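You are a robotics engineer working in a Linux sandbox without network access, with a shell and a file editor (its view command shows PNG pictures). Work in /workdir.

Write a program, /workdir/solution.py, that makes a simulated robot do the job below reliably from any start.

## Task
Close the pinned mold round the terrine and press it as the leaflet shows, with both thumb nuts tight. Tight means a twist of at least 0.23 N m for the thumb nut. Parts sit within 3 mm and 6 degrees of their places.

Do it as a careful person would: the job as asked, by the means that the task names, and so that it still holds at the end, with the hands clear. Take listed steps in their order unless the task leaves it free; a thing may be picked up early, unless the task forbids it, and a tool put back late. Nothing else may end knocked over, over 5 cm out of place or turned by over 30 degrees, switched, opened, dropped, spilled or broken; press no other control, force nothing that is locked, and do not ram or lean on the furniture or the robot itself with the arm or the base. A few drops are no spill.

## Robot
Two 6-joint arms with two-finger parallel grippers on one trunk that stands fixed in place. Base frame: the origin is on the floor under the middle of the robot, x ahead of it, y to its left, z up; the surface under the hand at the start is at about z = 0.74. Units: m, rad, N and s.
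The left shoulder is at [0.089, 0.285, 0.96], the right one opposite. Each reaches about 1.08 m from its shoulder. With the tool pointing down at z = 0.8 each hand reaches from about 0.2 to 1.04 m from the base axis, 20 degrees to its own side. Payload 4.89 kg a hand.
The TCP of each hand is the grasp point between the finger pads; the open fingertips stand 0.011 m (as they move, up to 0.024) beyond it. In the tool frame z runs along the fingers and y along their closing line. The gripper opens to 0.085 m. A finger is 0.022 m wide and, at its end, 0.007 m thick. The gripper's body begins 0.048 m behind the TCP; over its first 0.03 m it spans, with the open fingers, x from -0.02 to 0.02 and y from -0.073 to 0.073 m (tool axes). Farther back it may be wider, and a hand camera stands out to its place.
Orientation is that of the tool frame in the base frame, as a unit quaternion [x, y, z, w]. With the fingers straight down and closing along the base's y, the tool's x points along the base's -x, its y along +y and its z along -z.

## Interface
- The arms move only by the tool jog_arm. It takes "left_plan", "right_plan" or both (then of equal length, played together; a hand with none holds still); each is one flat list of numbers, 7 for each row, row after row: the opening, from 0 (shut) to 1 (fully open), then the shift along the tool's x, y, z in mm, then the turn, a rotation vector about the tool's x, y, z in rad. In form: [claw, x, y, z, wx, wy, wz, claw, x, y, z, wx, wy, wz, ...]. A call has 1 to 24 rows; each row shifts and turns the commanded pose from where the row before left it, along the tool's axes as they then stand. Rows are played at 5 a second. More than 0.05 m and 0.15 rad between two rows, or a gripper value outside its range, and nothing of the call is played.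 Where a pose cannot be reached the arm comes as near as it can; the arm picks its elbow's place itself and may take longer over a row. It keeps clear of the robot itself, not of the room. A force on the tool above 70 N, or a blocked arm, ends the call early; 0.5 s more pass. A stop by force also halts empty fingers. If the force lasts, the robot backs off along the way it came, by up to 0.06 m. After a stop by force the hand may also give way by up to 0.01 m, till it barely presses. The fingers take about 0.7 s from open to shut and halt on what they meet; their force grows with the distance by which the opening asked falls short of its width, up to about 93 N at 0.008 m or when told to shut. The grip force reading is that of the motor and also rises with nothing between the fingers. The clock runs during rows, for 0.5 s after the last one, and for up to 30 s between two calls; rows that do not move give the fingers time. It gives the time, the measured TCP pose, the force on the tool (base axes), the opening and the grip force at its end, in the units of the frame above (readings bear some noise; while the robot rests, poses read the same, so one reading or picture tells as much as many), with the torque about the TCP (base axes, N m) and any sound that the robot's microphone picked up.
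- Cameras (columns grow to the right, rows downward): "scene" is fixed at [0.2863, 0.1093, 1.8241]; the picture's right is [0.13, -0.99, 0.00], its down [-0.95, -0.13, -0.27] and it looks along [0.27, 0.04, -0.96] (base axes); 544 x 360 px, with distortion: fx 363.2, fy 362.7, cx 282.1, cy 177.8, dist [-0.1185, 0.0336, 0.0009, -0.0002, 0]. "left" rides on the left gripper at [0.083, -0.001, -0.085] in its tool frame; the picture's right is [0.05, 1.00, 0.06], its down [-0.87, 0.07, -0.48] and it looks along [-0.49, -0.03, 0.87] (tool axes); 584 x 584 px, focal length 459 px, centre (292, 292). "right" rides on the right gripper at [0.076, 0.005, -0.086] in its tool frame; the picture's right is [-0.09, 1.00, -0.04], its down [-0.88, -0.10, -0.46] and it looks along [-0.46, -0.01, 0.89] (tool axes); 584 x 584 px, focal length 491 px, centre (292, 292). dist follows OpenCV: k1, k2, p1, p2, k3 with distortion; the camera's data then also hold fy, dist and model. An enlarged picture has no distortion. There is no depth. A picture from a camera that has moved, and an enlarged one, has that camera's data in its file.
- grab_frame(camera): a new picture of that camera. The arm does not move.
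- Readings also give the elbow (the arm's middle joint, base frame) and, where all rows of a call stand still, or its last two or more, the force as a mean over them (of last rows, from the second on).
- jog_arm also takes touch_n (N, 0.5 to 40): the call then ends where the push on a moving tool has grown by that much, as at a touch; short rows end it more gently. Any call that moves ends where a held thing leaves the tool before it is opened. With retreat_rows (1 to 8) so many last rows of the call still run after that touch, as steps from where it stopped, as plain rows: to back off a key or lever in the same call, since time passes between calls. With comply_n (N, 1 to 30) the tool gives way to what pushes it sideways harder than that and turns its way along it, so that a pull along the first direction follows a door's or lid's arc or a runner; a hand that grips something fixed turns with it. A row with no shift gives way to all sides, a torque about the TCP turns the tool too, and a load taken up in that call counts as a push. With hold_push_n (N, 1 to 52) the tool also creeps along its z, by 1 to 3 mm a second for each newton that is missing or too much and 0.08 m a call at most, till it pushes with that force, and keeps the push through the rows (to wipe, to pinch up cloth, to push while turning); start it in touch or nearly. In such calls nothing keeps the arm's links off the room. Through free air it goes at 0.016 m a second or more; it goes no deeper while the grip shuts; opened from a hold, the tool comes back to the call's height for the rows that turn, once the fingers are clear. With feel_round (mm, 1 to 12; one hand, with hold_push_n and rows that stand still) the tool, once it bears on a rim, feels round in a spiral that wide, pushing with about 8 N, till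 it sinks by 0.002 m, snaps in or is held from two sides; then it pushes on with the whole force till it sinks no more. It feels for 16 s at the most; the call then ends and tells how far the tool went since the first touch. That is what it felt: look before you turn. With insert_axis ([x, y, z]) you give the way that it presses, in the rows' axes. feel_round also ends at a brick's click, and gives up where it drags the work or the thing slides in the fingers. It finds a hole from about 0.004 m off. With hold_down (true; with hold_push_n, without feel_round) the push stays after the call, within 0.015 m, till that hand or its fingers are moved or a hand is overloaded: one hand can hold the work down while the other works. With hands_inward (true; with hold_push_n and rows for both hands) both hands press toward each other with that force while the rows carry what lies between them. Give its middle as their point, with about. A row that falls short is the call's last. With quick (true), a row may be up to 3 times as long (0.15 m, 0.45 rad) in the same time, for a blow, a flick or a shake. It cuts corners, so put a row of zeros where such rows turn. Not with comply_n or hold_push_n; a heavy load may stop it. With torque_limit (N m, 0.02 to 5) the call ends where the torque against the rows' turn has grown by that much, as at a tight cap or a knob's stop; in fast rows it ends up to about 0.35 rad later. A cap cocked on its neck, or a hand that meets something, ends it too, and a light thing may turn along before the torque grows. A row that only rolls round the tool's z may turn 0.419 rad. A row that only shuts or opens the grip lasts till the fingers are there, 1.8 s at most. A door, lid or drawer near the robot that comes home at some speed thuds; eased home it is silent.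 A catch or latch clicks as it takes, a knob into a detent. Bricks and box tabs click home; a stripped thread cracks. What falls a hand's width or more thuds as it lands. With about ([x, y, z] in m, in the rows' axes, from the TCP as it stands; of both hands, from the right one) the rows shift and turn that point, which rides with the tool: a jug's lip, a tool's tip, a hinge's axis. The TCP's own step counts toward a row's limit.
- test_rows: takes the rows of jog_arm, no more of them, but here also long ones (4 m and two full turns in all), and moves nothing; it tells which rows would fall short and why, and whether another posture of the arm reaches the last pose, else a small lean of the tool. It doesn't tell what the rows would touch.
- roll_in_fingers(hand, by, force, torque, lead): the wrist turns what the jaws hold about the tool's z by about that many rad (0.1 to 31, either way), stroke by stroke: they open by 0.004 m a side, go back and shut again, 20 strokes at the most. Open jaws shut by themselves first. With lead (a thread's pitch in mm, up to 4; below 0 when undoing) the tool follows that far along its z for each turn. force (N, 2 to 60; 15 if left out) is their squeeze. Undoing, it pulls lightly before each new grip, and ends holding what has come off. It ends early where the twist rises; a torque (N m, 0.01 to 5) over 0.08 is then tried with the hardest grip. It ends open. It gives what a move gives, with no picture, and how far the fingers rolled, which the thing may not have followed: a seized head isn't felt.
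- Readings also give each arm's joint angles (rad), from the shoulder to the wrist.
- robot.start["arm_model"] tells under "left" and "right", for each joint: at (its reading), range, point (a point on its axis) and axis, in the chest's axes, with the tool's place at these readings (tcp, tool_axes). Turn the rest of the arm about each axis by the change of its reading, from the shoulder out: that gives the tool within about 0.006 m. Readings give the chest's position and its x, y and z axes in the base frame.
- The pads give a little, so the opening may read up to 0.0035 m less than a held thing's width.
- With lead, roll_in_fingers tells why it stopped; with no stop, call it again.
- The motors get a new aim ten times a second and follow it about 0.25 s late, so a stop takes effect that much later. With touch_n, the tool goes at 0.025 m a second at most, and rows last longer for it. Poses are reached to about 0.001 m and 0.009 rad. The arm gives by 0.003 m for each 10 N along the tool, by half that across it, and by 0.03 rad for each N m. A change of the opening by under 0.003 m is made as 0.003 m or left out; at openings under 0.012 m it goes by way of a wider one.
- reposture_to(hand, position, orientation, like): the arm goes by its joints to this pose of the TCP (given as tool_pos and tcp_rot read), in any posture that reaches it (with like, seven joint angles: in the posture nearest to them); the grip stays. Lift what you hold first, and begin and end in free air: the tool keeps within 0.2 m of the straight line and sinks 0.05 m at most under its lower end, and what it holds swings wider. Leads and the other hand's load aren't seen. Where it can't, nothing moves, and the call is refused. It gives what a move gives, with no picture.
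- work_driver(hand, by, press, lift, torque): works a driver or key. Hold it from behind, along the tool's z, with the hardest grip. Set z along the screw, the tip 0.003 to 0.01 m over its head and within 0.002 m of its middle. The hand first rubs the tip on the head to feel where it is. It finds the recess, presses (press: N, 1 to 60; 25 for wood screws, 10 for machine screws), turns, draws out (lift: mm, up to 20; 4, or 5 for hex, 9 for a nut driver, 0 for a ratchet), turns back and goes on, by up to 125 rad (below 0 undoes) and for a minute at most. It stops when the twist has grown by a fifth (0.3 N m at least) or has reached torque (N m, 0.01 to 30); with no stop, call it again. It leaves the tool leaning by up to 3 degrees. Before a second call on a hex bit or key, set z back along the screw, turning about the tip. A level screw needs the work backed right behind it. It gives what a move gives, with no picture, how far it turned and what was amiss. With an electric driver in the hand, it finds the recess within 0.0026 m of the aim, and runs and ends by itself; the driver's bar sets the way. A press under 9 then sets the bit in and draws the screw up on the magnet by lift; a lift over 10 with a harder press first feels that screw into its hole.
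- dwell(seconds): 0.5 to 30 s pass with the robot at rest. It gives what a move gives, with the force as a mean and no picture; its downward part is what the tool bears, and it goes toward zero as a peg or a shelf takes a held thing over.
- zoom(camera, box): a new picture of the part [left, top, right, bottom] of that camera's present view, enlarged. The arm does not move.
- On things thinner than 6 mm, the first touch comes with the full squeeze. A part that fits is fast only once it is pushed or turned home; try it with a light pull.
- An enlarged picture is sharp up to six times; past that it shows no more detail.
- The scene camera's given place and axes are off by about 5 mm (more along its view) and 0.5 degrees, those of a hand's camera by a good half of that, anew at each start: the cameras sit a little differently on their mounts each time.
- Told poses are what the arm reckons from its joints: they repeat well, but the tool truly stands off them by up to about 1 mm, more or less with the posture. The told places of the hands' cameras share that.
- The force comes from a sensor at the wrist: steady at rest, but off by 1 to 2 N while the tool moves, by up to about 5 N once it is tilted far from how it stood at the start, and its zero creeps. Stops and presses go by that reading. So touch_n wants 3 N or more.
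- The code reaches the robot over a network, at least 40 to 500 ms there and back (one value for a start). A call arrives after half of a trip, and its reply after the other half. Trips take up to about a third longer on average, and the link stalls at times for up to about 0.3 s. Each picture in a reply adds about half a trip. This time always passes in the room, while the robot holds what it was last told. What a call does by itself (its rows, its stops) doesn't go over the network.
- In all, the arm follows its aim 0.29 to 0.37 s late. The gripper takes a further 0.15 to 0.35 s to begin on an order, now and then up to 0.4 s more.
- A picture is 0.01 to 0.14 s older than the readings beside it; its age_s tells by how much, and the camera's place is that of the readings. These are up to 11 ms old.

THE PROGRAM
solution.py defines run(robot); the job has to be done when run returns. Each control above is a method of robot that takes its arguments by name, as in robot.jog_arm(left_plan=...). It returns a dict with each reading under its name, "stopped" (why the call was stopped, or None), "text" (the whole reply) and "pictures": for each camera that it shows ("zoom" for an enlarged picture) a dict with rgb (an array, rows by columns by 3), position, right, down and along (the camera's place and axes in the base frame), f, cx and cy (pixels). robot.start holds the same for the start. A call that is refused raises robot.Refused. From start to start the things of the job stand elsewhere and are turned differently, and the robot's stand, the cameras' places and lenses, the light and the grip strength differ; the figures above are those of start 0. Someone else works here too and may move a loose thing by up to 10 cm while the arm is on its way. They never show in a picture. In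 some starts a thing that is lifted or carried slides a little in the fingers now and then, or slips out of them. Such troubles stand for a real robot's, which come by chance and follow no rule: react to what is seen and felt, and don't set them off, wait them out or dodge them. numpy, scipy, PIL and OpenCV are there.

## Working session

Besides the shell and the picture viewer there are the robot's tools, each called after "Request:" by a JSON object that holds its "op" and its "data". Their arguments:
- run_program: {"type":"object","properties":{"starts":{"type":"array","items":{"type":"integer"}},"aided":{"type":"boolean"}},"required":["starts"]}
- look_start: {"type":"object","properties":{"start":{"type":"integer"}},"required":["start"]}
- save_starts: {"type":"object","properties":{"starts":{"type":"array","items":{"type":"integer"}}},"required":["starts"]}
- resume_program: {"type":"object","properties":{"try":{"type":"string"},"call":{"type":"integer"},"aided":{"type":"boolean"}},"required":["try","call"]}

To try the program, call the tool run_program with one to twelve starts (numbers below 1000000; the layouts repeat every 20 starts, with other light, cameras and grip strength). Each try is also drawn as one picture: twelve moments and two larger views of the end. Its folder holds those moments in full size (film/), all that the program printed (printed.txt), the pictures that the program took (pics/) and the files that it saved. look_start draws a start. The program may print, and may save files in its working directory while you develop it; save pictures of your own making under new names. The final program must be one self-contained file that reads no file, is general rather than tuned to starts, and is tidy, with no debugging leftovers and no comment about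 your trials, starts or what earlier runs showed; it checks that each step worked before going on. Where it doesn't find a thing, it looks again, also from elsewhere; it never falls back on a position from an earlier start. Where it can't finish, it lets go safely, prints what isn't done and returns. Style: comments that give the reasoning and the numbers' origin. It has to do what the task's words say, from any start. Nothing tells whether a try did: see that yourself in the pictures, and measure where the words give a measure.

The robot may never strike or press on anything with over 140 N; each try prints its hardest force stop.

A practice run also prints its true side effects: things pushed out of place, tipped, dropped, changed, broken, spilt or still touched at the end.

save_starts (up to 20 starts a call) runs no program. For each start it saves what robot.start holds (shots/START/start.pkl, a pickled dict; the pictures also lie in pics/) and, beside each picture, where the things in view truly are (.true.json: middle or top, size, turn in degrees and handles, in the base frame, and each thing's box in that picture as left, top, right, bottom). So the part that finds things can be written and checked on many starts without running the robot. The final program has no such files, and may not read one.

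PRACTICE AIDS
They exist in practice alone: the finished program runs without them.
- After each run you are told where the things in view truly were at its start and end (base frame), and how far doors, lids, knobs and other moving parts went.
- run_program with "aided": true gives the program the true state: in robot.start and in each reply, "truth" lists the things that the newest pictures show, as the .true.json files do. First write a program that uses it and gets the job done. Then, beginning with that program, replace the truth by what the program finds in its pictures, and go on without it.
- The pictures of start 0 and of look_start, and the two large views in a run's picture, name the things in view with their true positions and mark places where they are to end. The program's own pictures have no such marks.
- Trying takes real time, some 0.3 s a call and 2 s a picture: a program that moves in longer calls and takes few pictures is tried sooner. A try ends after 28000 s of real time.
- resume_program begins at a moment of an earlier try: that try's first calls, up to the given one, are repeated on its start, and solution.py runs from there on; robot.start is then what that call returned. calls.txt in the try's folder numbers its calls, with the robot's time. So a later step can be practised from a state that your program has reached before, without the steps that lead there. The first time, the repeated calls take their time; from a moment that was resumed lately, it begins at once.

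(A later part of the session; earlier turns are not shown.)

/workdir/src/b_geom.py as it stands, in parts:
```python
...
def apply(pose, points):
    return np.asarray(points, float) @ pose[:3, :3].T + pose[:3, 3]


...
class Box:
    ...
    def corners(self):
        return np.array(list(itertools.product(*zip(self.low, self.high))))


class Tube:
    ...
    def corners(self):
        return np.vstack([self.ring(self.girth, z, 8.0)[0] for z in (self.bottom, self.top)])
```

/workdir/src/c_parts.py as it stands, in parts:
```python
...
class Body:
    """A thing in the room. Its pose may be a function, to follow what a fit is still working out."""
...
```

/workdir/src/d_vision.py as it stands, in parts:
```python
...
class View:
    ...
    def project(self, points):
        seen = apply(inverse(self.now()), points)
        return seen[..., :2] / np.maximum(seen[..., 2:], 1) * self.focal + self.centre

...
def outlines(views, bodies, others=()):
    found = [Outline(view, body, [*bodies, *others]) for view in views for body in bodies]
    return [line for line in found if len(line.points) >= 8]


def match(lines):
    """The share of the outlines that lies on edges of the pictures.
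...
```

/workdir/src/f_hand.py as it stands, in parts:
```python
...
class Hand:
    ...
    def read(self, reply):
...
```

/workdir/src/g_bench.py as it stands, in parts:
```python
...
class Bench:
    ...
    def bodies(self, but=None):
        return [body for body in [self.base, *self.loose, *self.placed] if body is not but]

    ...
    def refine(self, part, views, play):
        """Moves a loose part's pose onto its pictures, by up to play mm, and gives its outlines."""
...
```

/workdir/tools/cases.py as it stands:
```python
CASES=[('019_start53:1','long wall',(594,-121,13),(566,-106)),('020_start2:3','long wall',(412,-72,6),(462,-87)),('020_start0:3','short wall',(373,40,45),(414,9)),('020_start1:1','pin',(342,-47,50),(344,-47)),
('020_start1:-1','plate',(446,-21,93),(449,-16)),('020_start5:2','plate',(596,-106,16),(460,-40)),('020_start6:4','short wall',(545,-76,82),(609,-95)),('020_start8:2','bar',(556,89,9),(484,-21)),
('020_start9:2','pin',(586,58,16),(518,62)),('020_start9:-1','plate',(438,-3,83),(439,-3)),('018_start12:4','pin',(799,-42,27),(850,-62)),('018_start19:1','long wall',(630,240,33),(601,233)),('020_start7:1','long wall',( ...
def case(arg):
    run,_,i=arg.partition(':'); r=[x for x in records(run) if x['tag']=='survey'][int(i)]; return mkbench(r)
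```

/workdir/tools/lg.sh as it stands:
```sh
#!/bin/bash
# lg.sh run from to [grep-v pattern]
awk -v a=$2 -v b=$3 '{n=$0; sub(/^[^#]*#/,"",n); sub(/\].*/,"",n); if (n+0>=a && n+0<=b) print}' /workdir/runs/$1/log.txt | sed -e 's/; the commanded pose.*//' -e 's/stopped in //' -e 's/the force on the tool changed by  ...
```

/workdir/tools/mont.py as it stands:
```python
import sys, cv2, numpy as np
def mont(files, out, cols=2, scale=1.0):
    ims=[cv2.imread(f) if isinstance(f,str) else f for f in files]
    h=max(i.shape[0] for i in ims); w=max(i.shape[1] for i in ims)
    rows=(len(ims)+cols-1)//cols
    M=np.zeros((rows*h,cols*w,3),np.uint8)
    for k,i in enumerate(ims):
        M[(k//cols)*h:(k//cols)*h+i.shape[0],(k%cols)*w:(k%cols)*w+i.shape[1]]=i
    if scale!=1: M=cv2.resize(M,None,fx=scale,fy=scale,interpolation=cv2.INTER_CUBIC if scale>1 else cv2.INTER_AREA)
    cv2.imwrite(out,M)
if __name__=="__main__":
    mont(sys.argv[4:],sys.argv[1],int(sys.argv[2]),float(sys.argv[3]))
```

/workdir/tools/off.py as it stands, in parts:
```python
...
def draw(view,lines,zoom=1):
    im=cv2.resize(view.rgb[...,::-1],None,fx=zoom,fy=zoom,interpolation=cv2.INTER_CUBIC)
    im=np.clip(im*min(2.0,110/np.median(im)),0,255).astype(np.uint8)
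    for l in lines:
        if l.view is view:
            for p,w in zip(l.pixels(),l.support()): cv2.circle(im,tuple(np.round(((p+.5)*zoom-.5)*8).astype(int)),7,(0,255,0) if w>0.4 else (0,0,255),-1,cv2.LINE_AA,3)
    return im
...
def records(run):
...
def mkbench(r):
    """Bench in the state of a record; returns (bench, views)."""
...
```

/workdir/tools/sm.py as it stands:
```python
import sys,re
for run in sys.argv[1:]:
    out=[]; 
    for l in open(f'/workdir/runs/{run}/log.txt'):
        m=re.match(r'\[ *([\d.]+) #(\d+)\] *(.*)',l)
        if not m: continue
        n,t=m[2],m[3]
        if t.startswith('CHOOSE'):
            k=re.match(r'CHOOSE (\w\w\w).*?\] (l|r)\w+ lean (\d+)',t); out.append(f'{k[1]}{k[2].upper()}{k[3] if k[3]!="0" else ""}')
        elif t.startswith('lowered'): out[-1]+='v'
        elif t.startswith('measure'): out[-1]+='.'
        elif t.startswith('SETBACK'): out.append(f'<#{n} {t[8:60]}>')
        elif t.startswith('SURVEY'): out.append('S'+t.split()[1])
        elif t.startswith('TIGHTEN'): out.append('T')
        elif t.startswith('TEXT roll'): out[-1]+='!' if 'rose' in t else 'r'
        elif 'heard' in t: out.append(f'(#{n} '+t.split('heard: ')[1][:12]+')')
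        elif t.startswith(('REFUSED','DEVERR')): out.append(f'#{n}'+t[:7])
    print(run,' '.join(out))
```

Request:
{"op": "run_program", "data": {"starts": [1,2,5,7], "aided": true}}

```text
start 1: the program ran to its end; ended at 2492 s after 1457 calls; force stops 1, the hardest at 89 N; side effects: press pin1 was dropped, not set down; picture: runs/021_start1/film.png
truly, at the start (base frame, m): terrine press base middle [0.447, -0.017, 0.825], turned 177.0 degrees; pork terrine middle [0.769, -0.442, 0.775], turned -14.0 degrees; long mold wall middle [0.517, 0.284, 0.782], turned -106.0 degrees; long mold wall middle [0.622, 0.218, 0.782], turned -93.0 degrees; short mold wall middle [0.833, 0.277, 0.782], turned -145.0 degrees; short mold wall middle [0.697, 0.227, 0.782], turned -60.0 degrees; mold pin middle [0.784, -0.022, 0.801], turned -93.0 degrees; mold pin middle [0.782, -0.065, 0.801], turned -93.0 degrees; mold pin middle [0.78, -0.108, 0.801], turned -93.0 degrees; mold pin middle [0.778, -0.15, 0.801], turned -93.0 degrees; pressing plate middle [0.447, -0.264, 0.777], turned -50.0 degrees; press bar middle [0.695, -0.002, 0.755], turned -95.0 degrees; press spacer middle [0.608, -0.139, 0.755], turned -114.0 degrees; press spacer middle [0.687, -0.277, 0.755], turned -53.0 degrees; thumb nut middle [0.769, -0.309, 0.758], turned 20.0 degrees; thumb nut middle [0.448, 0.162, 0.758], turned -69.0 degrees
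truly, at the end (base frame, m): terrine press base middle [0.447, -0.017, 0.825], turned 177.0 degrees; long mold wall middle [0.445, -0.053, 0.793], turned 177.0 degrees; long mold wall middle [0.45, 0.02, 0.793], turned 177.0 degrees; short mold wall middle [0.347, -0.011, 0.793], turned 177.0 degrees; short mold wall middle [0.548, -0.023, 0.793], turned -3.0 degrees; mold pin middle [0.552, 0.014, 0.799], turned 11.0 degrees; mold pin middle [0.549, -0.059, 0.799], turned -79.0 degrees; mold pin middle [0.78, -0.108, 0.801], turned -93.0 degrees; mold pin middle [0.342, -0.047, 0.799], turned -39.0 degrees; pressing plate middle [0.447, -0.017, 0.838], turned -3.0 degrees; press bar middle [0.448, -0.017, 0.865], turned -3.0 degrees; press spacer middle [0.343, -0.008, 0.882], turned 8.0 degrees; press spacer middle [0.311, -0.009, 0.878], turned -30.0 degrees; thumb nut middle [0.769, -0.309, 0.758], turned 20.0 degrees; thumb nut middle [0.448, 0.162, 0.758], turned -69.0 degrees; small yellow board middle [0.462, -0.342, 0.753], turned -81.0 degrees
Setback: the long wall did not stay in its place
Setback: the long wall did not stay in its place
Setback: test drop pin
Setback: test drop pin
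Setback: the fingers did not close on the pin
Setback: test drop pin
Setback: the fingers did not close on the pin
Setback: the pin does not go in
Setback: test drop pin
Setback: test drop plate
Setback: test drop bar
Setback: test drop spacer
Setback: the spacer is not where it was
Setback: no spacer was found that a hand can get at
Setback: no spacer was found that a hand can get at
Setback: no spacer was found that a hand can get at
Traceback (most recent call last):
  File "solution.py", line 1729, in run
    try: _run(Spy(robot))
         ~~~~^^^^^^^^^^^^
  File "solution.py", line 1607, in run
    work(bench, kind, bench.sized(seat))
    ~~~~^^^^^^^^^^^^^^^^^^^^^^^^^^^^^^^^
  File "solution.py", line 1759, in fit_part
    raise RuntimeError('gave up')
RuntimeError: gave up

time 2492.1 calls 1457

start 2: the program ran to its end; ended at 682 s after 402 calls; force stops 0; side effects: none; picture: runs/021_start2/film.png
truly, at the start (base frame, m): terrine press base middle [0.493, -0.095, 0.815], turned -104.0 degrees; pork terrine middle [0.554, -0.38, 0.77], turned -68.0 degrees; long mold wall middle [0.563, 0.183, 0.776], turned -73.0 degrees; long mold wall middle [0.713, 0.174, 0.776], turned -106.0 degrees; short mold wall middle [0.993, 0.097, 0.776], turned -170.0 degrees; short mold wall middle [0.732, -0.009, 0.776], turned 60.0 degrees; mold pin middle [0.901, -0.092, 0.794], turned -121.0 degrees; mold pin middle [0.881, -0.124, 0.794], turned -121.0 degrees; mold pin middle [0.861, -0.157, 0.794], turned -121.0 degrees; mold pin middle [0.842, -0.189, 0.794], turned -121.0 degrees; pressing plate middle [0.823, -0.518, 0.765], turned 109.0 degrees; press bar middle [0.788, -0.138, 0.752], turned -106.0 degrees; press spacer middle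 [0.708, -0.139, 0.752], turned -31.0 degrees; press spacer middle [0.746, 0.099, 0.752], turned 19.0 degrees; thumb nut middle [0.651, -0.175, 0.755], turned -138.0 degrees; thumb nut middle [0.746, 0.146, 0.755], turned 6.0 degrees
truly, at the end (base frame, m): terrine press base middle [0.493, -0.095, 0.815], turned -104.0 degrees; pork terrine middle [0.493, -0.096, 0.785], turned -104.0 degrees; long mold wall middle [0.411, -0.076, 0.753], turned -105.0 degrees; long mold wall middle [0.576, -0.118, 0.753], turned -104.0 degrees; short mold wall middle [0.993, 0.097, 0.776], turned -170.0 degrees; short mold wall middle [0.523, -0.005, 0.794], turned 78.0 degrees; mold pin middle [0.901, -0.092, 0.794], turned -121.0 degrees; mold pin middle [0.881, -0.124, 0.794], turned -121.0 degrees; pressing plate middle [0.823, -0.518, 0.765], turned 109.0 degrees; press bar middle [0.788, -0.138, 0.752], turned -106.0 degrees; press spacer middle [0.708, -0.139, 0.752], turned -31.0 degrees; press spacer middle [0.746, 0.099, 0.752], turned 19.0 degrees; thumb nut middle [0.651, -0.175, 0.755], turned -138.0 degrees; thumb nut middle [0.746, 0.146, 0.755], turned 6.0 degrees; small yellow board middle [0.658, -0.426, 0.751], turned -92.0 degrees
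Setback: the long wall did not stay in its place
Setback: test drop long wall
Setback: test drop short wall
Setback: the short wall is not where it was
Setback: the short wall is not where it was
Traceback (most recent call last):
  File "solution.py", line 1729, in run
    try: _run(Spy(robot))
         ~~~~^^^^^^^^^^^^
  File "solution.py", line 1607, in run
    work(bench, kind, bench.sized(seat))
    ~~~~^^^^^^^^^^^^^^^^^^^^^^^^^^^^^^^^
  File "solution.py", line 1759, in fit_part
    raise RuntimeError('gave up')
RuntimeError: gave up

time 681.8 calls 402

start 5: the program ran to its end; ended at 2130 s after 1195 calls; force stops 0; side effects: press bar was dropped, not set down; picture: runs/021_start5/film.png
truly, at the start (base frame, m): terrine press base middle [0.46, -0.04, 0.802], turned 90.0 degrees; pork terrine middle [0.421, -0.412, 0.763], turned -18.0 degrees; long mold wall middle [0.419, 0.31, 0.764], turned -81.0 degrees; long mold wall middle [0.547, 0.228, 0.764], turned -86.0 degrees; short mold wall middle [0.706, 0.172, 0.764], turned -85.0 degrees; short mold wall middle [0.656, 0.245, 0.764], turned -68.0 degrees; mold pin middle [0.759, 0.066, 0.781], turned -96.0 degrees; mold pin middle [0.755, 0.028, 0.781], turned -96.0 degrees; mold pin middle [0.749, -0.01, 0.781], turned -96.0 degrees; mold pin middle [0.747, -0.048, 0.781], turned -96.0 degrees; pressing plate middle [0.631, -0.343, 0.752], turned -98.0 degrees; press bar middle [0.685, -0.043, 0.74], turned -84.0 degrees; press spacer middle [0.557, -0.122, 0.74], turned -121.0 degrees; press spacer middle [0.834, 0.231, 0.74], turned -19.0 degrees; thumb nut middle [0.725, -0.261, 0.742], turned 65.0 degrees; thumb nut middle [0.78, -0.4, 0.742], turned 81.0 degrees
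truly, at the end (base frame, m): terrine press base middle [0.46, -0.04, 0.802], turned 90.0 degrees; long mold wall middle [0.493, -0.04, 0.773], turned -90.0 degrees; long mold wall middle [0.428, -0.04, 0.773], turned -90.0 degrees; short mold wall middle [0.46, 0.051, 0.773], turned 91.0 degrees; short mold wall middle [0.461, -0.131, 0.773], turned -90.0 degrees; mold pin middle [0.427, 0.052, 0.779], turned -120.0 degrees; mold pin middle [0.493, 0.053, 0.779], turned -57.0 degrees; mold pin middle [0.428, -0.133, 0.779], turned -92.0 degrees; mold pin middle [0.493, -0.133, 0.779], turned -132.0 degrees; pressing plate middle [0.46, -0.039, 0.813], turned -90.0 degrees; press bar middle [0.46, -0.04, 0.838], turned -90.0 degrees; press spacer middle [0.461, -0.161, 0.849], turned -150.0 degrees; press spacer middle [0.46, 0.082, 0.849], turned -19.0 degrees; thumb nut middle [0.459, 0.082, 0.871], turned -104.0 degrees; thumb nut middle [0.722, 0.063, 0.749], turned -14.0 degrees; small yellow board middle [0.511, -0.331, 0.738], turned -107.0 degrees
Setback: the long wall did not stay in its place
Setback: the long wall did not stay in its place
Setback: the pin slipped out of the fingers
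Setback: test drop pin
Setback: test drop plate
Setback: the bar is not where it was
Setback: test drop bar
Setback: test drop spacer
Setback: test drop nut
Setback: no nut was found that a hand can get at
Setback: no nut was found that a hand can get at
Setback: no nut was found that a hand can get at
Traceback (most recent call last):
  File "solution.py", line 1729, in run
    try: _run(Spy(robot))
         ~~~~^^^^^^^^^^^^
  File "solution.py", line 1607, in run
    work(bench, kind, bench.sized(seat))
    ~~~~^^^^^^^^^^^^^^^^^^^^^^^^^^^^^^^^
  File "solution.py", line 1759, in fit_part
    raise RuntimeError('gave up')
RuntimeError: gave up

time 2129.9 calls 1195

start 7: the program ran to its end; ended at 938 s after 563 calls; force stops 0; side effects: none; picture: runs/021_start7/film.png
truly, at the start (base frame, m): terrine press base middle [0.478, 0.06, 0.807], turned 169.0 degrees; pork terrine middle [0.574, -0.195, 0.765], turned -139.0 degrees; long mold wall middle [0.577, 0.282, 0.765], turned -97.0 degrees; long mold wall middle [0.629, 0.35, 0.765], turned -76.0 degrees; short mold wall middle [0.401, 0.244, 0.765], turned -7.0 degrees; short mold wall middle [0.755, 0.29, 0.765], turned -53.0 degrees; mold pin middle [0.793, 0.088, 0.784], turned -91.0 degrees; mold pin middle [0.791, 0.045, 0.784], turned -91.0 degrees; mold pin middle [0.79, 0.003, 0.784], turned -91.0 degrees; mold pin middle [0.789, -0.039, 0.784], turned -91.0 degrees; pressing plate middle [0.757, -0.281, 0.752], turned -97.0 degrees; press bar middle [0.696, -0.004, 0.739], turned -74.0 degrees; press spacer middle [0.702, 0.234, 0.739], turned 15.0 degrees; press spacer middle [0.796, -0.166, 0.739], turned 175.0 degrees; thumb nut middle [0.826, 0.344, 0.741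], turned -143.0 degrees; thumb nut middle [0.904, -0.32, 0.741], turned -118.0 degrees
truly, at the end (base frame, m): terrine press base middle [0.478, 0.06, 0.807], turned 169.0 degrees; pork terrine middle [0.478, 0.059, 0.775], turned -11.0 degrees; long mold wall middle [0.472, 0.025, 0.776], turned 169.0 degrees; long mold wall middle [0.486, 0.095, 0.776], turned 169.0 degrees; short mold wall middle [0.523, 0.126, 0.751], turned 79.0 degrees; short mold wall middle [0.38, 0.078, 0.776], turned 169.0 degrees; mold pin middle [0.793, 0.088, 0.784], turned -91.0 degrees; mold pin middle [0.791, 0.045, 0.784], turned -91.0 degrees; mold pin middle [0.79, 0.003, 0.784], turned -91.0 degrees; mold pin middle [0.789, -0.039, 0.784], turned -91.0 degrees; pressing plate middle [0.757, -0.281, 0.752], turned -97.0 degrees; press bar middle [0.696, -0.004, 0.739], turned -74.0 degrees; press spacer middle [0.702, 0.234, 0.739], turned 15.0 degrees; press spacer middle [0.796, -0.166, 0.739], turned 175.0 degrees; thumb nut middle [0.826, 0.344, 0.741], turned -143.0 degrees; thumb nut middle [0.904, -0.32, 0.741], turned -118.0 degrees
Setback: the terrine slipped out of the fingers
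Setback: test drop long wall
Setback: the long wall did not stay in its place
Setback: test drop short wall
Setback: test drop short wall
Setback: the short wall is not where it was
Setback: the short wall is not where it was
Traceback (most recent call last):
  File "solution.py", line 1729, in run
    try: _run(Spy(robot))
         ~~~~^^^^^^^^^^^^
  File "solution.py", line 1607, in run
    work(bench, kind, bench.sized(seat))
    ~~~~^^^^^^^^^^^^^^^^^^^^^^^^^^^^^^^^
  File "solution.py", line 1759, in fit_part
    raise RuntimeError('gave up')
RuntimeError: gave up

time 938.1 calls 563
```

```bash
cd /workdir && for s in 1 2 5 7; do grep -B7 "long wall did not stay" runs/021_start$s/log.txt | grep -E "lowered|INSPECT|open_to" | sed -e 's/  */ /g' | cut -c1-260; done; grep "INSPECT long" runs/021_start*/log.txt | wc -l
```

```text
[ 181.0 #100] lowered (0, 0) [0.67 4.97]
[ 182.5 #101] open_to 11.4 -> 10.9 F [-0.1 -0.2 0.4]
[ 184.4 #104] INSPECT long wall dbase [ 0.2 -0.4 0.4] [ 0. 0. -1.] dpart [ 0.1 1.2 -1.2] [12. -5. -5.] OFF [0.2 1. 3.8] [10. -5. -1.] lo231:0.70 ba245:0.75 lo277:0.40 ba523:0.79 [0.8, 0.8, 0.54, 0.52]
[ 313.3 #175] lowered (0, 0) [0.65 4.91]
[ 314.8 #176] open_to 11.4 -> 10.9 F [-0.1 -0.2 0.2]
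[ 316.8 #179] INSPECT long wall dbase [-0. -0.2 0. ] [ 0. 0. -1.] dpart [-0.6 -0.2 -2.4] [-1. -1. 1.] OFF [-0.7 -0.7 2.5] [-7. 2. 2.] lo183:0.66 ba203:0.67 lo198:0.44 ba560:0.77 [0.79, 0.79, 0.57, 0.53]
[ 180.8 #101] lowered (0, 0) [1.76 5.04]
[ 182.4 #102] open_to 10.6 -> 10.9 F [ 0.6 0. -0.1]
[ 184.2 #105] INSPECT long wall dbase [-0. -0.1 0.1] [-0. 0. 1.] dpart [ 0.2 0.9 -2. ] [-8. 6. 3.] OFF [-0.4 -0.4 3.1] [-12. 8. -1.] lo195:0.66 ba359:0.81 lo173:0.38 ba616:0.69 [0.75, 0.75, 0.59, 0.48]
[ 208.1 #104] lowered (0, 0) [0.69 4.21]
[ 210.0 #105] open_to 10.6 -> 10.8 F [0. 0.2 0.4]
[ 211.9 #108] INSPECT long wall dbase [-0.3 0.2 -0. ] [0. 0. 0.] dpart [ 0.3 -0.9 -0.6] [-16. 0. -4.] OFF [-0. -0.8 3.6] [-22. 0. -2.] lo214:0.66 ba336:0.81 lo93:0.47 ba588:0.65 [0.72, 0.72, 0.6, 0.55]
[ 354.6 #180] lowered (0, 0) [1.25 3.68]
[ 356.2 #181] open_to 10.6 -> 10.8 F [-0.7 0.3 0.7]
[ 358.1 #184] INSPECT long wall dbase [ 0.1 0.1 -0.2] [-0. 0. 0.] dpart [-0.4 0.4 -0.5] [-22. -2. -7.] OFF [-0.3 -0.2 3.1] [-27. -0. -1.] lo210:0.64 ba296:0.77 lo255:0.49 ba476:0.65 [0.7, 0.7, 0.56, 0.56]
[ 406.8 #230] lowered (0, 0) [1.51 4.14]
[ 408.3 #231] open_to 11.0 -> 10.9 F [ 0. -0.8 -0.3]
[ 410.2 #234] INSPECT long wall dbase [0. 0. 0.8] [-0. -0. -7.] dpart [-0.1 -0.3 -0.3] [-0. -5. 9.] OFF [0.6 0.1 3.8] [-2. -8. 1.] lo261:0.58 ba301:0.61 lo192:0.13 ba561:0.57 [0.59, 0.59, 0.43, 0.42]
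6
```

```bash
cd /workdir && python3 tools/sm.py 021_start1 021_start2 021_start5 021_start7; grep -n "STOP" runs/021_start1/log.txt | grep -v "left the tool" | cut -c1-250 | head
```

```text
021_start1 S16 terR..v lonL..v <#104 the long wall did not stay in its place> S15 lonL...v <#179 the long wall did not stay in its place> S14 shoL10..v shoL10...v pinR (#289 thud) <#290 test drop pin> S11 pinR (#354 thud) <#356 test drop pin> S10 pinL87 <#419 the fingers did not close on the pin> S10 pinL86 pinR..v pinR (#520 thud | stops) <#522 test drop pin> S9 pinR92 <#582 the fingers did not close on the pin> S9 pinR75 pinL..v.v.v.v.v.v.v.v.v.v <#722 the pin does not go in> S9 <#779 GIVEUP pin> pinR85 pinL <#806 test drop pin> S9 plaR (#870 thud | stops) <#872 test drop plate> S8 plaR..v barR <#957 test drop bar> S7 spaR <#1023 test drop spacer> S6 spaR <#1082 the spacer is not where it was> S6 spaR..v S5 <#1207 no spacer was found that a hand can get at> S5 S5 <#1307 no spacer was found that a hand can get at> S5 S5 <#1407 no spacer was found that a hand can get at> S5 <#1457 GIVEUP spacer>
021_start2 S16 terR..v lonL..v <#105 the long wall did not stay in its place> S15 lonL <#170 test drop long wall> S14 shoR10 <#235 test drop short wall> S13 shoR88 <#290 the short wall is not where it was> S13 shoR91 <#349 the short wall is not where it was> S13 <#402 GIVEUP short wall>
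021_start5 S16 terR...v lonL..v <#108 the long wall did not stay in its place> S15 lonL...v <#184 the long wall did not stay in its place> S14 shoL10..v shoL20...v pinL..v pinR <#311 the pin slipped out of the fingers> S10 pinR (#376 thud) <#377 test drop pin> S10 pinL...v pinR..v plaR (#486 thud) <#487 test drop plate> S7 plaR..v barR <#566 the bar is not where it was> S6 barR <#633 test drop bar> S6 spaL (#699 thud) <#701 test drop spacer> S5 spaL20..v spaR..v nutR <#812 test drop nut> S3 nutR..v S2 <#945 no nut was found that a hand can get at> S2 S2 <#1045 no nut was found that a hand can get at> S2 S2 <#1145 no nut was found that a hand can get at> S2 <#1195 GIVEUP nut>
021_start7 S16 terR <#71 the terrine slipped out of the fingers> S16 terR..v lonL <#158 test drop long wall> S15 lonL...v <#234 the long wall did not stay in its place> S14 shoL10 (#294 thud) <#296 test drop short wall> S13 shoL90 shoR20..v shoL20 <#401 test drop short wall> S12 shoR93 <#456 the short wall is not where it was> S12 shoL92 <#511 the short wall is not where it was> S12 <#563 GIVEUP short wall>
289:[ 750.1 #418]   STOP jog_arm stopped in row 2 (left hand): the force on the tool passed its limit at 89 N (the readings are from after the stop); the commanded pose is now the measured one
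```

```bash
cd /workdir && tools/lg.sh 021_start1 406 420 | cut -c1-230; tools/lg.sh 021_start1 573 583 | cut -c1-200;  tools/lg.sh 021_start1 633 672 "go |feel " | cut -c1-240
```

```text
[#406] go r [370 -398 1109] err [-1 0.5 0.8] [3 -1 3] F [-1.7 0.6 0.9] w 84.8 
[#408] go r [338 -432 1109] err [0.5 -0.3 0.6] [-7 0 -7] F [-1.2 0.5 0.2] w 84.8 
[#409] SURVEY 10 loose 3114 clutter cpu 50 bar[696 -2 -2] rack[780 -85 -2] plate[447 -263 5] pin[780 -106 5] pin[783 -65 4] nut[448 163 -1] nut[769 -309 -1] space[609 -139 -1] space[688 -276 -1] pin[438 110 3]
[#410] go r [398 -315 1092] err [-0.2 0.7 -0.3] [1 3 2] F [-1.4 0.7 0.7] w 84.8 
[#410] CHOOSE pin [438 110 753] left lean 87 at [-22 0 17] goal [-71 -21 300]
[#411] go l [450 121 950] err [-0.5 1.3 -1.4] [7 -1 -3] F [0.1 -0.4 0 ] w 85.2 
[#412] confirm pin [0.4 1.1 0.3] [20 9 -5] z 2.7 pi77:0.72
[#414] feel l [450 120 803] err [-0.1 -0.7 0.9] [-2 3 3] F [-0.4 -0.2 0.4] w 13.6 
[#415] confirm pin [4.3 0.3 0.1] [2 -56 -17] z -1.6 pi77:0.68 pi140:0.74
[#416] feel l [448 121 774] err [-0.4 0.1 2.4] [-3 -3 3] F [0.2 -0.4 0.9] w 13.6 TOUCH
[#417] go l [449 121 776] err [0.3 0.1 -0.1] [-2 -1 -0] F [0.1 -0.5 -0.1] w 13.6 
[#418] STOP jog_arm row 2 (left hand): the force on the tool passed its limit at 89 N (the readings are from after the stop)
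[#418] TEXT jog_arm stops so far: 1, the hardest at 89 N
[#419] TEXT jog_arm stops so far: 1, the hardest at 89 N
[#419] open_to 0 -> 0.0 F [-1.5 -1.4 7.9]
[#419] SETBACK the fingers did not close on the pin
[#420] TEXT jog_arm stops so far: 1, the hardest at 89 N
[#420] open_to 12.4 -> 12.1 F [-0.4 -0.5 0.8]
[#573] TEXT jog_arm stops so far: 1, the hardest at 89 N
[#573] go r [378 -472 1109] err [0.3 -0 1.2] [-7 -2 2] F [-1.7 0.4 0.1] w 85.2 
[#574] SURVEY 9 loose 2897 clutter cpu 48 bar[696 -2 -1] rack[780 -85 -2] plate[447 -263 6] pin[780 -106 5] nut[448 162 -2] nut[769 -309 -2] space[609 -139 -1] space[687 -276 -2] pin[482 -34 79]
[#575] TEXT jog_arm stops so far: 1, the hardest at 89 N
[#575] go l [499 285 1085] err [-0.1 0.1 -1.9] [8 4 3] F [-2.8 0.7 1.5] w 85.2 
[#575] CHOOSE pin [482 -34 829] right lean 92 at [-21 0 32] goal [-71 -20 300]
[#576] TEXT jog_arm stops so far: 1, the hardest at 89 N
[#577] TEXT jog_arm stops so far: 1, the hardest at 89 N
[#577] go r [451 -34 951] err [1.3 0.3 -1.1] [-3 4 -2] F [-0.8 -0.3 0 ] w 85.2 
[#578] confirm pin [-2.1 0.1 -0.3] [1 49 2] z 80.9 pi93:0.60
[#579] TEXT jog_arm stops so far: 1, the hardest at 89 N
[#579] feel r [450 -34 872] err [0.2 -0.1 -0.7] [2 1 -5] F [-0.5 0.2 0.3] w 12.8 
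[#580] confirm pin [-1.9 -0 0.3] [-0 26 6] z 82.7 pi99:0.60 pi129:0.47
[#581] TEXT jog_arm stops so far: 1, the hardest at 89 N
[#581] feel r [449 -34 850] err [0.4 -0.1 0.6] [-1 -1 5] F [-0.2 -0.3 0.1] w 12.8 
[#582] TEXT jog_arm stops so far: 1, the hardest at 89 N
[#582] open_to 0 -> 0.0 F [-0.3 -0.2 0 ]
[#582] SETBACK the fingers did not close on the pin
[#583] TEXT jog_arm stops so far: 1, the hardest at 89 N
[#583] open_to 12.4 -> 12.1 F [-0.6 0 0 ]
[#634] TEXT jog_arm stops so far: 1, the hardest at 89 N
[#635] SURVEY 9 loose 3267 clutter cpu 50 bar[696 -2 -1] rack[780 -85 -1] plate[447 -263 7] pin[780 -106 6] nut[448 162 0] nut[769 -309 0] space[609 -139 0] space[688 -276 0] pin[482 -31 69]
[#636] TEXT jog_arm stops so far: 1, the hardest at 89 N
[#636] CHOOSE pin [482 -31 818] right lean 75 at [-21 0 54] goal [-71 -20 300]
[#637] TEXT jog_arm stops so far: 1, the hardest at 89 N
[#638] TEXT jog_arm stops so far: 1, the hardest at 89 N
[#639] confirm pin [-0.2 -1.8 -0.6] [-29 -12 0] z 69.5 pi46:0.70
[#640] TEXT jog_arm stops so far: 1, the hardest at 89 N
[#641] confirm pin [0.7 -0.3 0.3] [-3 6 4] z 68.9 pi91:0.57 pi109:0.51
[#642] TEXT jog_arm stops so far: 1, the hardest at 89 N
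[#643] TEXT jog_arm stops so far: 1, the hardest at 89 N
[#643] open_to 0 -> 5.3 F [-0.2 -0.1 0.5]
[#644] TEXT jog_arm stops so far: 1, the hardest at 89 N
[#645] TEXT jog_arm stops so far: 1, the hardest at 89 N
[#646] TEXT jog_arm stops so far: 1, the hardest at 89 N
[#647] TEXT jog_arm stops so far: 1, the hardest at 89 N
[#648] CHOOSE pin [520 -0 1049] left lean 0 at [0 0 98] goal [103 -36 4]
[#649] TEXT jog_arm stops so far: 1, the hardest at 89 N
[#650] TEXT jog_arm stops so far: 1, the hardest at 89 N
[#651] confirm pin [-5.9 -0.1 0.1] [-6 -18 6] z 299.9 pi49:0.73 pi55:0.49
[#652] TEXT jog_arm stops so far: 1, the hardest at 89 N
[#653] confirm pin [-4.4 0.2 -2.9] [8 124 28] z 297.0 pi58:0.77 pi33:0.48 pi41:0.49
[#654] TEXT jog_arm stops so far: 1, the hardest at 89 N
[#655] TEXT jog_arm stops so far: 1, the hardest at 89 N
[#655] open_to 0 -> 14.8 F [-0.8 -0.3 0.6]
[#656] TEXT jog_arm stops so far: 1, the hardest at 89 N
[#656] open_to 21.3 -> 20.7 F [0.2 -0.1 2.2]
[#657] TEXT jog_arm stops so far: 1, the hardest at 89 N
[#658] TEXT jog_arm stops so far: 1, the hardest at 89 N
[#659] TEXT jog_arm stops so far: 1, the hardest at 89 N
[#660] TEXT jog_arm stops so far: 1, the hardest at 89 N
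[#662] measure pin dbase [0 0 -0.5] [0 0 -1] dpart [3.1 -0 -5.4] [-1 48 0] OFF [7.6 0.5 173.8] [3 -51 -2] pi83:0.74 ba258:0.81 pi36:0.66 ba523:0.76 [0.77, 0.77, 0.52, 0.53, 0.69]
[#663] TEXT jog_arm stops so far: 1, the hardest at 89 N
[#665] measure pin dbase [-0.1 -0.1 -0.1] [-0 0 -0] dpart [0.3 -0 -0.4] [-1 -4 0] OFF [-0.3 0.6 95.6] [3 3 -2] pi83:0.81 ba227:0.79 pi35:0.68 ba522:0.76 [0.77, 0.77, 0.77, 0.77, 0.77]
[#666] TEXT jog_arm stops so far: 1, the hardest at 89 N
[#667] TEXT jog_arm stops so far: 1, the hardest at 89 N
[#667] lowered (0, 0) [0.94 5.05]
[#668] TEXT jog_arm stops so far: 1, the hardest at 89 N
[#669] TEXT jog_arm stops so far: 1, the hardest at 89 N
[#671] measure pin dbase [0 -0 0.1] [-0 -0 -0] dpart [0.1 -0 -0.2] [-1 -3 -0] OFF [0.1 0.9 94.8] [7 1 6] pi83:0.79 ba228:0.78 pi34:0.68 ba523:0.76 [0.77, 0.77, 0.77, 0.77, 0.77]
[#672] TEXT jog_arm stops so far: 1, the hardest at 89 N
```

```bash
cd /workdir && sed -i 's/if not l.startswith((.t:., /if not l.startswith(("stops so far", "t:", /' exp/dev.py && tools/lg.sh 021_start1 665 724 "stops so|go |measure" | cut -c1-150 | grep -B1 lowered | grep -v '^--'; grep INSPECT runs/021_start1/log.txt | sed -e 's/  */ /g' -e 's/dbase.*OFF//' | cut -c1-150; ls runs/021_start1/*.jpg | grep -E 'o(66|67)'
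```

```text
[#667] feel l [344 24 851] err [0.4 -0.4 10 ] [-4 -2 -2] F [-0.5 -0.4 0.7] w 14.8 TOUCH
[#667] lowered (0, 0) [0.94 5.05]
[#673] feel l [344 24 851] err [0.8 -0 10.2] [2 4 -2] F [-0.2 -0.7 0.7] w 14.8 TOUCH
[#673] lowered (0, 0) [0.83 5.19]
[#679] feel l [343 25 850] err [0.3 0.1 9.7] [-9 -0 -4] F [-0.4 -0.9 1 ] w 14.8 TOUCH
[#679] lowered (0, 0.8) [0.76 4.68]
[#685] feel l [344 24 851] err [0.2 -0 10.1] [-1 -3 7] F [-0.4 -0.5 0.4] w 14.8 TOUCH
[#685] lowered (0, -0.8) [1.16 5.1 ]
[#691] feel l [344 24 851] err [-0.1 -0.8 10.2] [-2 2 7] F [-0.6 -1.1 0.9] w 14.8 TOUCH
[#691] lowered (0.8, 0) [0.79 5.17]
[#697] feel l [343 23 851] err [0.2 -0.9 10.1] [-2 -5 5] F [-0.5 -0.5 1 ] w 14.8 TOUCH
[#697] lowered (-0.8, 0) [1.5 5.13]
[#703] feel l [343 25 851] err [0 -0.6 10.1] [-1 5 -3] F [-0.1 -0.9 1.7] w 14.8 TOUCH
[#703] lowered (0, 1.5) [1.27 5.03]
[#709] feel l [344 24 850] err [-0.2 0.7 10 ] [-2 0 -1] F [-0.8 -0.5 0.9] w 14.8 TOUCH
[#709] lowered (0, -1.5) [0.93 4.95]
[#715] feel l [344 24 851] err [-0.5 -0.5 9.9] [1 2 -1] F [-0.2 -1 1.4] w 14.8 TOUCH
[#715] lowered (1.5, 0) [0.85 4.9 ]
[#721] feel l [343 23 850] err [1.2 -0.3 10.2] [0 -5 5] F [-0.1 -0.5 0.8] w 14.8 TOUCH
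[#721] lowered (-1.5, 0) [0.99 5.19]
[ 148.6 #83] INSPECT terrine  [-0.3 -0.3 0.2] [ 0. -0. 3.] te130:0.83 ba461:0.83 te126:0.85 ba706:0.75 [0.79, 0.79, 0.84, 0.84]
[ 184.4 #104] INSPECT long wall  [0.2 1. 3.8] [10. -5. -1.] lo231:0.70 ba245:0.75 lo277:0.40 ba523:0.79 [0.8, 0.8, 0.54, 0.52]
[ 316.8 #179] INSPECT long wall  [-0.7 -0.7 2.5] [-7. 2. 2.] lo183:0.66 ba203:0.67 lo198:0.44 ba560:0.77 [0.79, 0.79, 0.57, 0.53]
[ 450.7 #253] INSPECT short wall  [-0.3 0.5 0.2] [4. 2. 6.] sh197:0.64 ba207:0.88 sh165:0.67 ba535:0.76 [0.78, 0.78, 0.65, 0.65]
[ 496.0 #277] INSPECT short wall  [ 0.7 -0.8 0.2] [-3. -5. -0.] sh223:0.68 ba219:0.87 sh147:0.58 ba525:0.76 [0.78, 0.78, 0.64, 0.64]
[ 911.1 #511] INSPECT pin  [ 0.5 0.7 -0.2] [ 4. -3. 6.] pi25:0.79 ba249:0.83 pi21:0.80 ba521:0.76 [0.78, 0.78, 0.79, 0.79]
[1733.9 #945] INSPECT plate  [-0.4 -0.1 -0.4] [ 4. 1. -0.] pl241:0.71 ba185:0.86 pl168:0.79 ba520:0.75 [0.79, 0.79, 0.77, 0.77]
[2103.6 #1157] INSPECT spacer  [-0.7 0.3 0.1] [-2. 3. -6.] sp95:0.87 ba198:0.81 sp52:0.78 ba457:0.75 [0.76, 0.76, 0.85, 0.85]
runs/021_start1/o662_mpin.jpg
runs/021_start1/o665_mpin.jpg
runs/021_start1/o671_mpin.jpg
runs/021_start1/o677_mpin.jpg
```

```bash
cd /workdir && cat > /tmp/v.py <<'E'
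exec(open('/workdir/tools/off.py').read())
r=[x for x in records(sys.argv[1]) if x['n']==int(sys.argv[2])][0]; B,views=mkbench(r); k,P=r['bodies'][0]; b=Body(k,B.shapes[k],P); ims=[]
for v in views:
    L=outlines([v],[b],B.placed); im=draw(v,L,3); px=v.project(apply(P,b.corners())); c=(px.min(0)+px.max(0))/2*3; h=int(max((px.max(0)-px.min(0)).max()*1.5*1.5,90))
    ims.append(cv2.resize(cv2.getRectSubPix(im,(2*h,2*h),tuple(c)),(500,500)))
cv2.imwrite('/workdir/v/a.png',np.hstack(ims))
E
cp /tmp/v.py tools/rv.py; python3 tools/rv.py 021_start1 671
```

```text
(no output)
```

View /workdir/v/a.png

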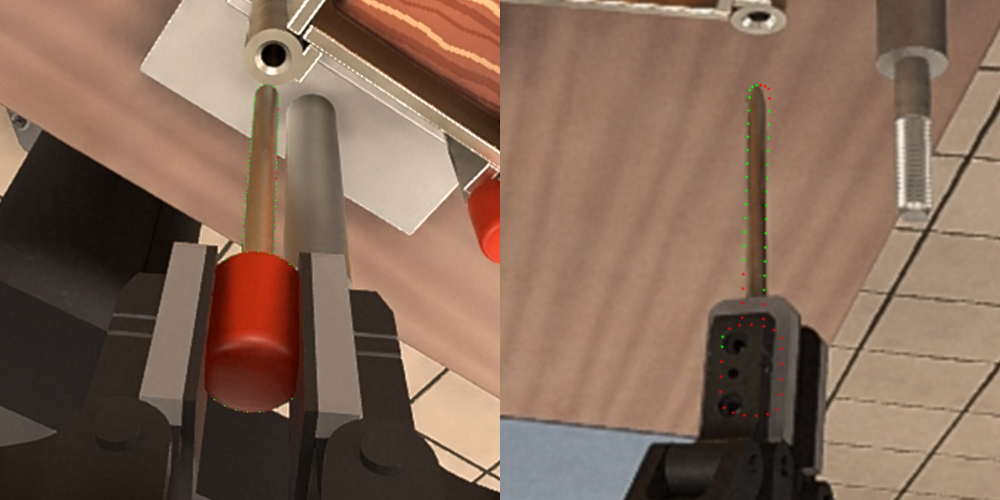

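```bash
cd /workdir && cat tools/near.py | head -30; for r in 021_start7 021_start2 021_start5 021_start1; do grep SURVEY runs/$r/log.txt | tail -3 | sed -e 's/  */ /g' | awk '{print $2,$3, $(NF-3), $(NF-2), $(NF-1), $NF}'; done; tools/lg.sh 021_start7 450 512 "stops so|go " | grep -E "confirm|CHOOSE" | cut -c1-150;  tools/lg.sh 021_start2 280 350 "stops so|go " | grep -E "confirm|CHOOSE" | cut -c1-150; python3 tools/near.py 021_start7@523,126 021_start2@523,-5 021_start5@722,63 021_start1@343,-8
```

```text
"""Two survey views of the neighbourhood of the base (or a point): run[:i][@x,y] ..."""
exec(open('/workdir/tools/off.py').read())
ims=[]
for arg in sys.argv[1:]:
    a,_,pt=arg.partition('@'); run,_,i=a.partition(':'); r=[x for x in records(run) if x['tag']=='survey'][int(i or -1)]; B,views=mkbench(r)
    c=apply(B.base.pose,[0,0,40])
    if pt: c[:2]=[float(x) for x in pt.split(',')]
    vs=sorted(views[::2],key=lambda v:norm(v.project(c)-[292,250]))[:2]
    for v in vs:
        p=v.project(c); im=cv2.getRectSubPix(np.ascontiguousarray(v.rgb[...,::-1]),(280,280),tuple(map(float,p))); im=cv2.resize(im,(400,400),interpolation=cv2.INTER_CUBIC); cv2.putText(im,a[4:],(5,18),0,.6,(255,255,0),2); ims.append(im)
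while len(ims)%4: ims.append(0*ims[0])
cv2.imwrite('/workdir/v/a.png',np.vstack([np.hstack(ims[i:i+4]) for i in range(0,len(ims),4)]))
757.5 #453] short[ 942. -613. 15.]
851.5 #508] -4.] short[511. 19. 78.]
938.1 #563] -1.] short[529. 158. 11.]
475.3 #287] short[ 367. -127. -1.]
568.9 #342] short[ 592. -178. 4.]
681.8 #402] short[ 370. -113. 13.]
#1095] SURVEY -2.] nut[723. 72. 13.]
#1145] SURVEY -1.] nut[723. 71. 14.]
#1195] SURVEY -1.] nut[723. 72. 15.]
#1357] SURVEY 1.] space[342. -1. 133.]
#1407] SURVEY -4.] space[342. -2. 130.]
#1457] SURVEY -3.] space[342. -2. 131.]
[#454] CHOOSE short wall [942 -613 752] right lean 93 at [-20 0 14] goal [-53 51 300]
[#456] confirm short wall [-0.7 6.8 7.2] [-17 17 -15] z 15.9 sh199:0.25
[#509] CHOOSE short wall [511 19 815] left lean 92 at [-20 0 14] goal [-52 52 300]
[#511] confirm short wall [0 -7.5 -6.1] [37 6 15] z 78.5 sh218:0.46
[#288] CHOOSE short wall [367 -127 746] right lean 88 at [-21 0 14] goal [98 -3 300]
[#290] confirm short wall [-0.2 2.7 1.4] [45 -10 -9] z -0.7 sh187:0.38
[#343] CHOOSE short wall [592 -178 751] right lean 91 at [-21 0 13] goal [98 -3 300]
[#346] confirm short wall [3.8 0.2 0.8] [-5 -147 76] z 0.5 sh192:0.52
[#349] confirm short wall [0.6 1.2 0.1] [-7 -2 -2] z 0.0 sh191:0.49 sh326:0.27
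```

View /workdir/v/a.png

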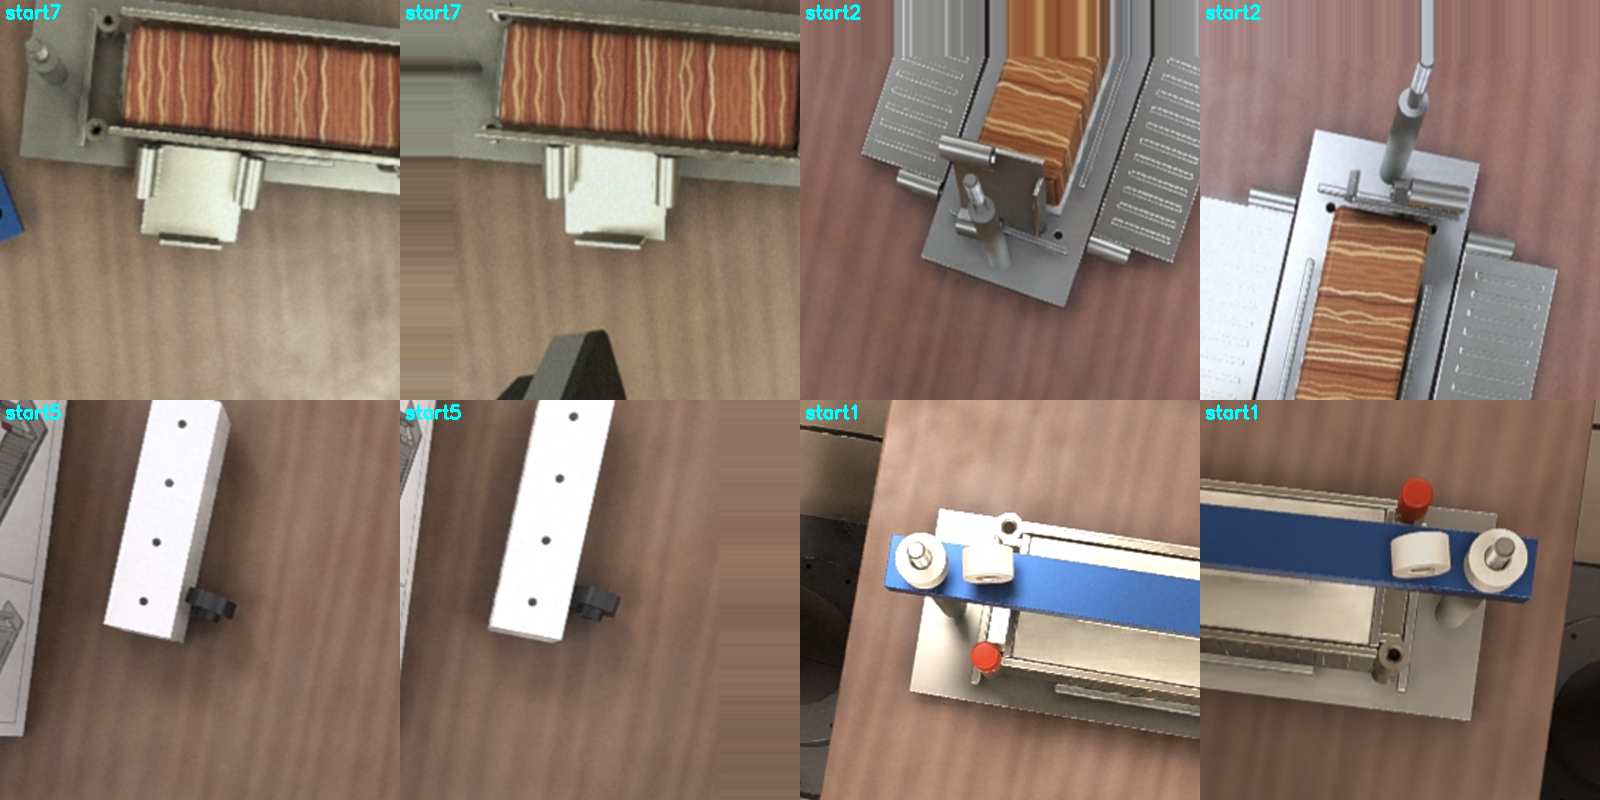

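```bash
cd /workdir && export OMP_NUM_THREADS=1 OPENBLAS_NUM_THREADS=1; grep DROP runs/021_start[27]/log.txt; cat > /tmp/w.py <<'E'
exec(open('/workdir/tools/cs.py').read())
for run in ['021_start1','021_start2','021_start5','021_start7','020_start0','020_start6','020_start7','020_start2']:
    for r in [x for x in records(run) if x['tag']=='survey']:
        B,views=mkbench(r)
        if not B.placed or sum(p.kind=='pin' for p in B.placed)>1: continue
        print(run,r['n'],[(p.kind[:2],round(match(outlines(views[::2],[p],B.bodies(p))),2), round(match(B.refine(p,views[::2],2)),2)) for p in B.placed],flush=True)
E
python3 /tmp/w.py
```

```text
runs/021_start2/log.txt:[ 302.4 #168] DROP long wall 0.89 [ 525. -103.  871.]
runs/021_start2/log.txt:[ 416.6 #233] DROP short wall 0.4 [486.   4. 972.]
runs/021_start7/log.txt:[ 284.8 #156] DROP long wall 0.93 [472.  25. 861.]
runs/021_start7/log.txt:[ 516.6 #294] DROP short wall 0.58 [418.  76. 979.]
runs/021_start7/log.txt:[ 700.7 #399] DROP short wall 0.59 [565.  21. 988.]
021_start1 155 [('te', 0.7, 0.72)]
021_start1 230 [('te', 0.5, 0.64), ('lo', 0.69, 0.71)]
021_start1 343 [('te', 0.48, 0.58), ('lo', 0.61, 0.69), ('lo', 0.7, 0.71), ('sh', 0.47, 0.49), ('sh', 0.55, 0.58)]
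021_start1 409 [('te', 0.47, 0.59), ('lo', 0.64, 0.71), ('lo', 0.62, 0.64), ('sh', 0.54, 0.55), ('sh', 0.54, 0.55), ('pi', 0.74, 0.78)]
021_start1 471 [('te', 0.52, 0.64), ('lo', 0.63, 0.72), ('lo', 0.71, 0.72), ('sh', 0.53, 0.54), ('sh', 0.55, 0.58), ('pi', 0.75, 0.83)]
021_start2 156 [('te', 0.73, 0.79)]
021_start2 223 [('te', 0.54, 0.66), ('lo', 0.59, 0.6)]
021_start2 287 [('te', 0.7, 0.74), ('lo', 0.25, 0.28), ('lo', 0.25, 0.29)]
021_start2 342 [('te', 0.72, 0.75), ('lo', 0.2, 0.21), ('lo', 0.29, 0.34)]
021_start2 402 [('te', 0.61, 0.67), ('lo', 0.26, 0.28), ('lo', 0.28, 0.3)]
021_start5 159 [('te', 0.72, 0.77)]
021_start5 235 [('te', 0.71, 0.73), ('lo', 0.53, 0.57)]
021_start5 364 [('te', 0.59, 0.64), ('lo', 0.62, 0.7), ('lo', 0.54, 0.65), ('sh', 0.48, 0.55), ('sh', 0.51, 0.54), ('pi', 0.64, 0.79)]
021_start5 430 [('te', 0.61, 0.72), ('lo', 0.64, 0.68), ('lo', 0.47, 0.63), ('sh', 0.51, 0.53), ('sh', 0.53, 0.55), ('pi', 0.69, 0.74)]
021_start7 210 [('te', 0.64, 0.76)]
021_start7 284 [('te', 0.46, 0.5), ('lo', 0.62, 0.63)]
021_start7 348 [('te', 0.51, 0.54), ('lo', 0.6, 0.62), ('lo', 0.54, 0.59)]
021_start7 453 [('te', 0.36, 0.52), ('lo', 0.62, 0.64), ('lo', 0.56, 0.61), ('sh', 0.35, 0.47)]
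021_start7 508 [('te', 0.4, 0.46), ('lo', 0.65, 0.67), ('lo', 0.61, 0.63), ('sh', 0.42, 0.44)]
021_start7 563 [('te', 0.52, 0.54), ('lo', 0.64, 0.67), ('lo', 0.62, 0.63), ('sh', 0.5, 0.52)]
020_start0 179 [('te', 0.53, 0.6), ('lo', 0.59, 0.66)]
020_start0 245 [('te', 0.53, 0.67), ('lo', 0.6, 0.63), ('lo', 0.57, 0.61)]
020_start0 348 [('te', 0.46, 0.55), ('lo', 0.57, 0.58), ('lo', 0.64, 0.64), ('sh', 0.47, 0.52)]
020_start0 406 [('te', 0.49, 0.6), ('lo', 0.58, 0.58), ('lo', 0.64, 0.67), ('sh', 0.5, 0.55)]
020_start0 464 [('te', 0.46, 0.63), ('lo', 0.56, 0.58), ('lo', 0.63, 0.65), ('sh', 0.54, 0.54)]
020_start6 306 [('te', 0.07, 0.87), ('lo', 0.55, 0.64)]
020_start6 440 [('te', 0.12, 0.71), ('lo', 0.49, 0.54), ('lo', 0.65, 0.69), ('sh', 0.44, 0.61)]
020_start6 490 [('te', 0.13, 0.62), ('lo', 0.6, 0.67), ('lo', 0.61, 0.75), ('sh', 0.47, 0.59)]
020_start6 540 [('te', 0.11, 0.44), ('lo', 0.47, 0.55), ('lo', 0.62, 0.7), ('sh', 0.45, 0.6)]
020_start6 597 [('te', 0.12, 0.68), ('lo', 0.48, 0.54), ('lo', 0.64, 0.68), ('sh', 0.41, 0.6)]
020_start7 150 [('te', 0.44, 0.68)]
020_start7 220 [('te', 0.44, 0.74)]
020_start7 290 [('te', 0.34, 0.68)]
020_start2 273 [('te', 0.84, 0.86)]
020_start2 351 [('te', 0.73, 0.79), ('lo', 0.56, 0.57)]
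020_start2 401 [('te', 0.68, 0.71), ('lo', 0.54, 0.55)]
020_start2 451 [('te', 0.7, 0.75), ('lo', 0.56, 0.57)]
020_start2 501 [('te', 0.73, 0.79), ('lo', 0.58, 0.59)]
020_start2 551 [('te', 0.68, 0.71), ('lo', 0.55, 0.55)]
020_start2 601 [('te', 0.72, 0.74), ('lo', 0.57, 0.57)]
```

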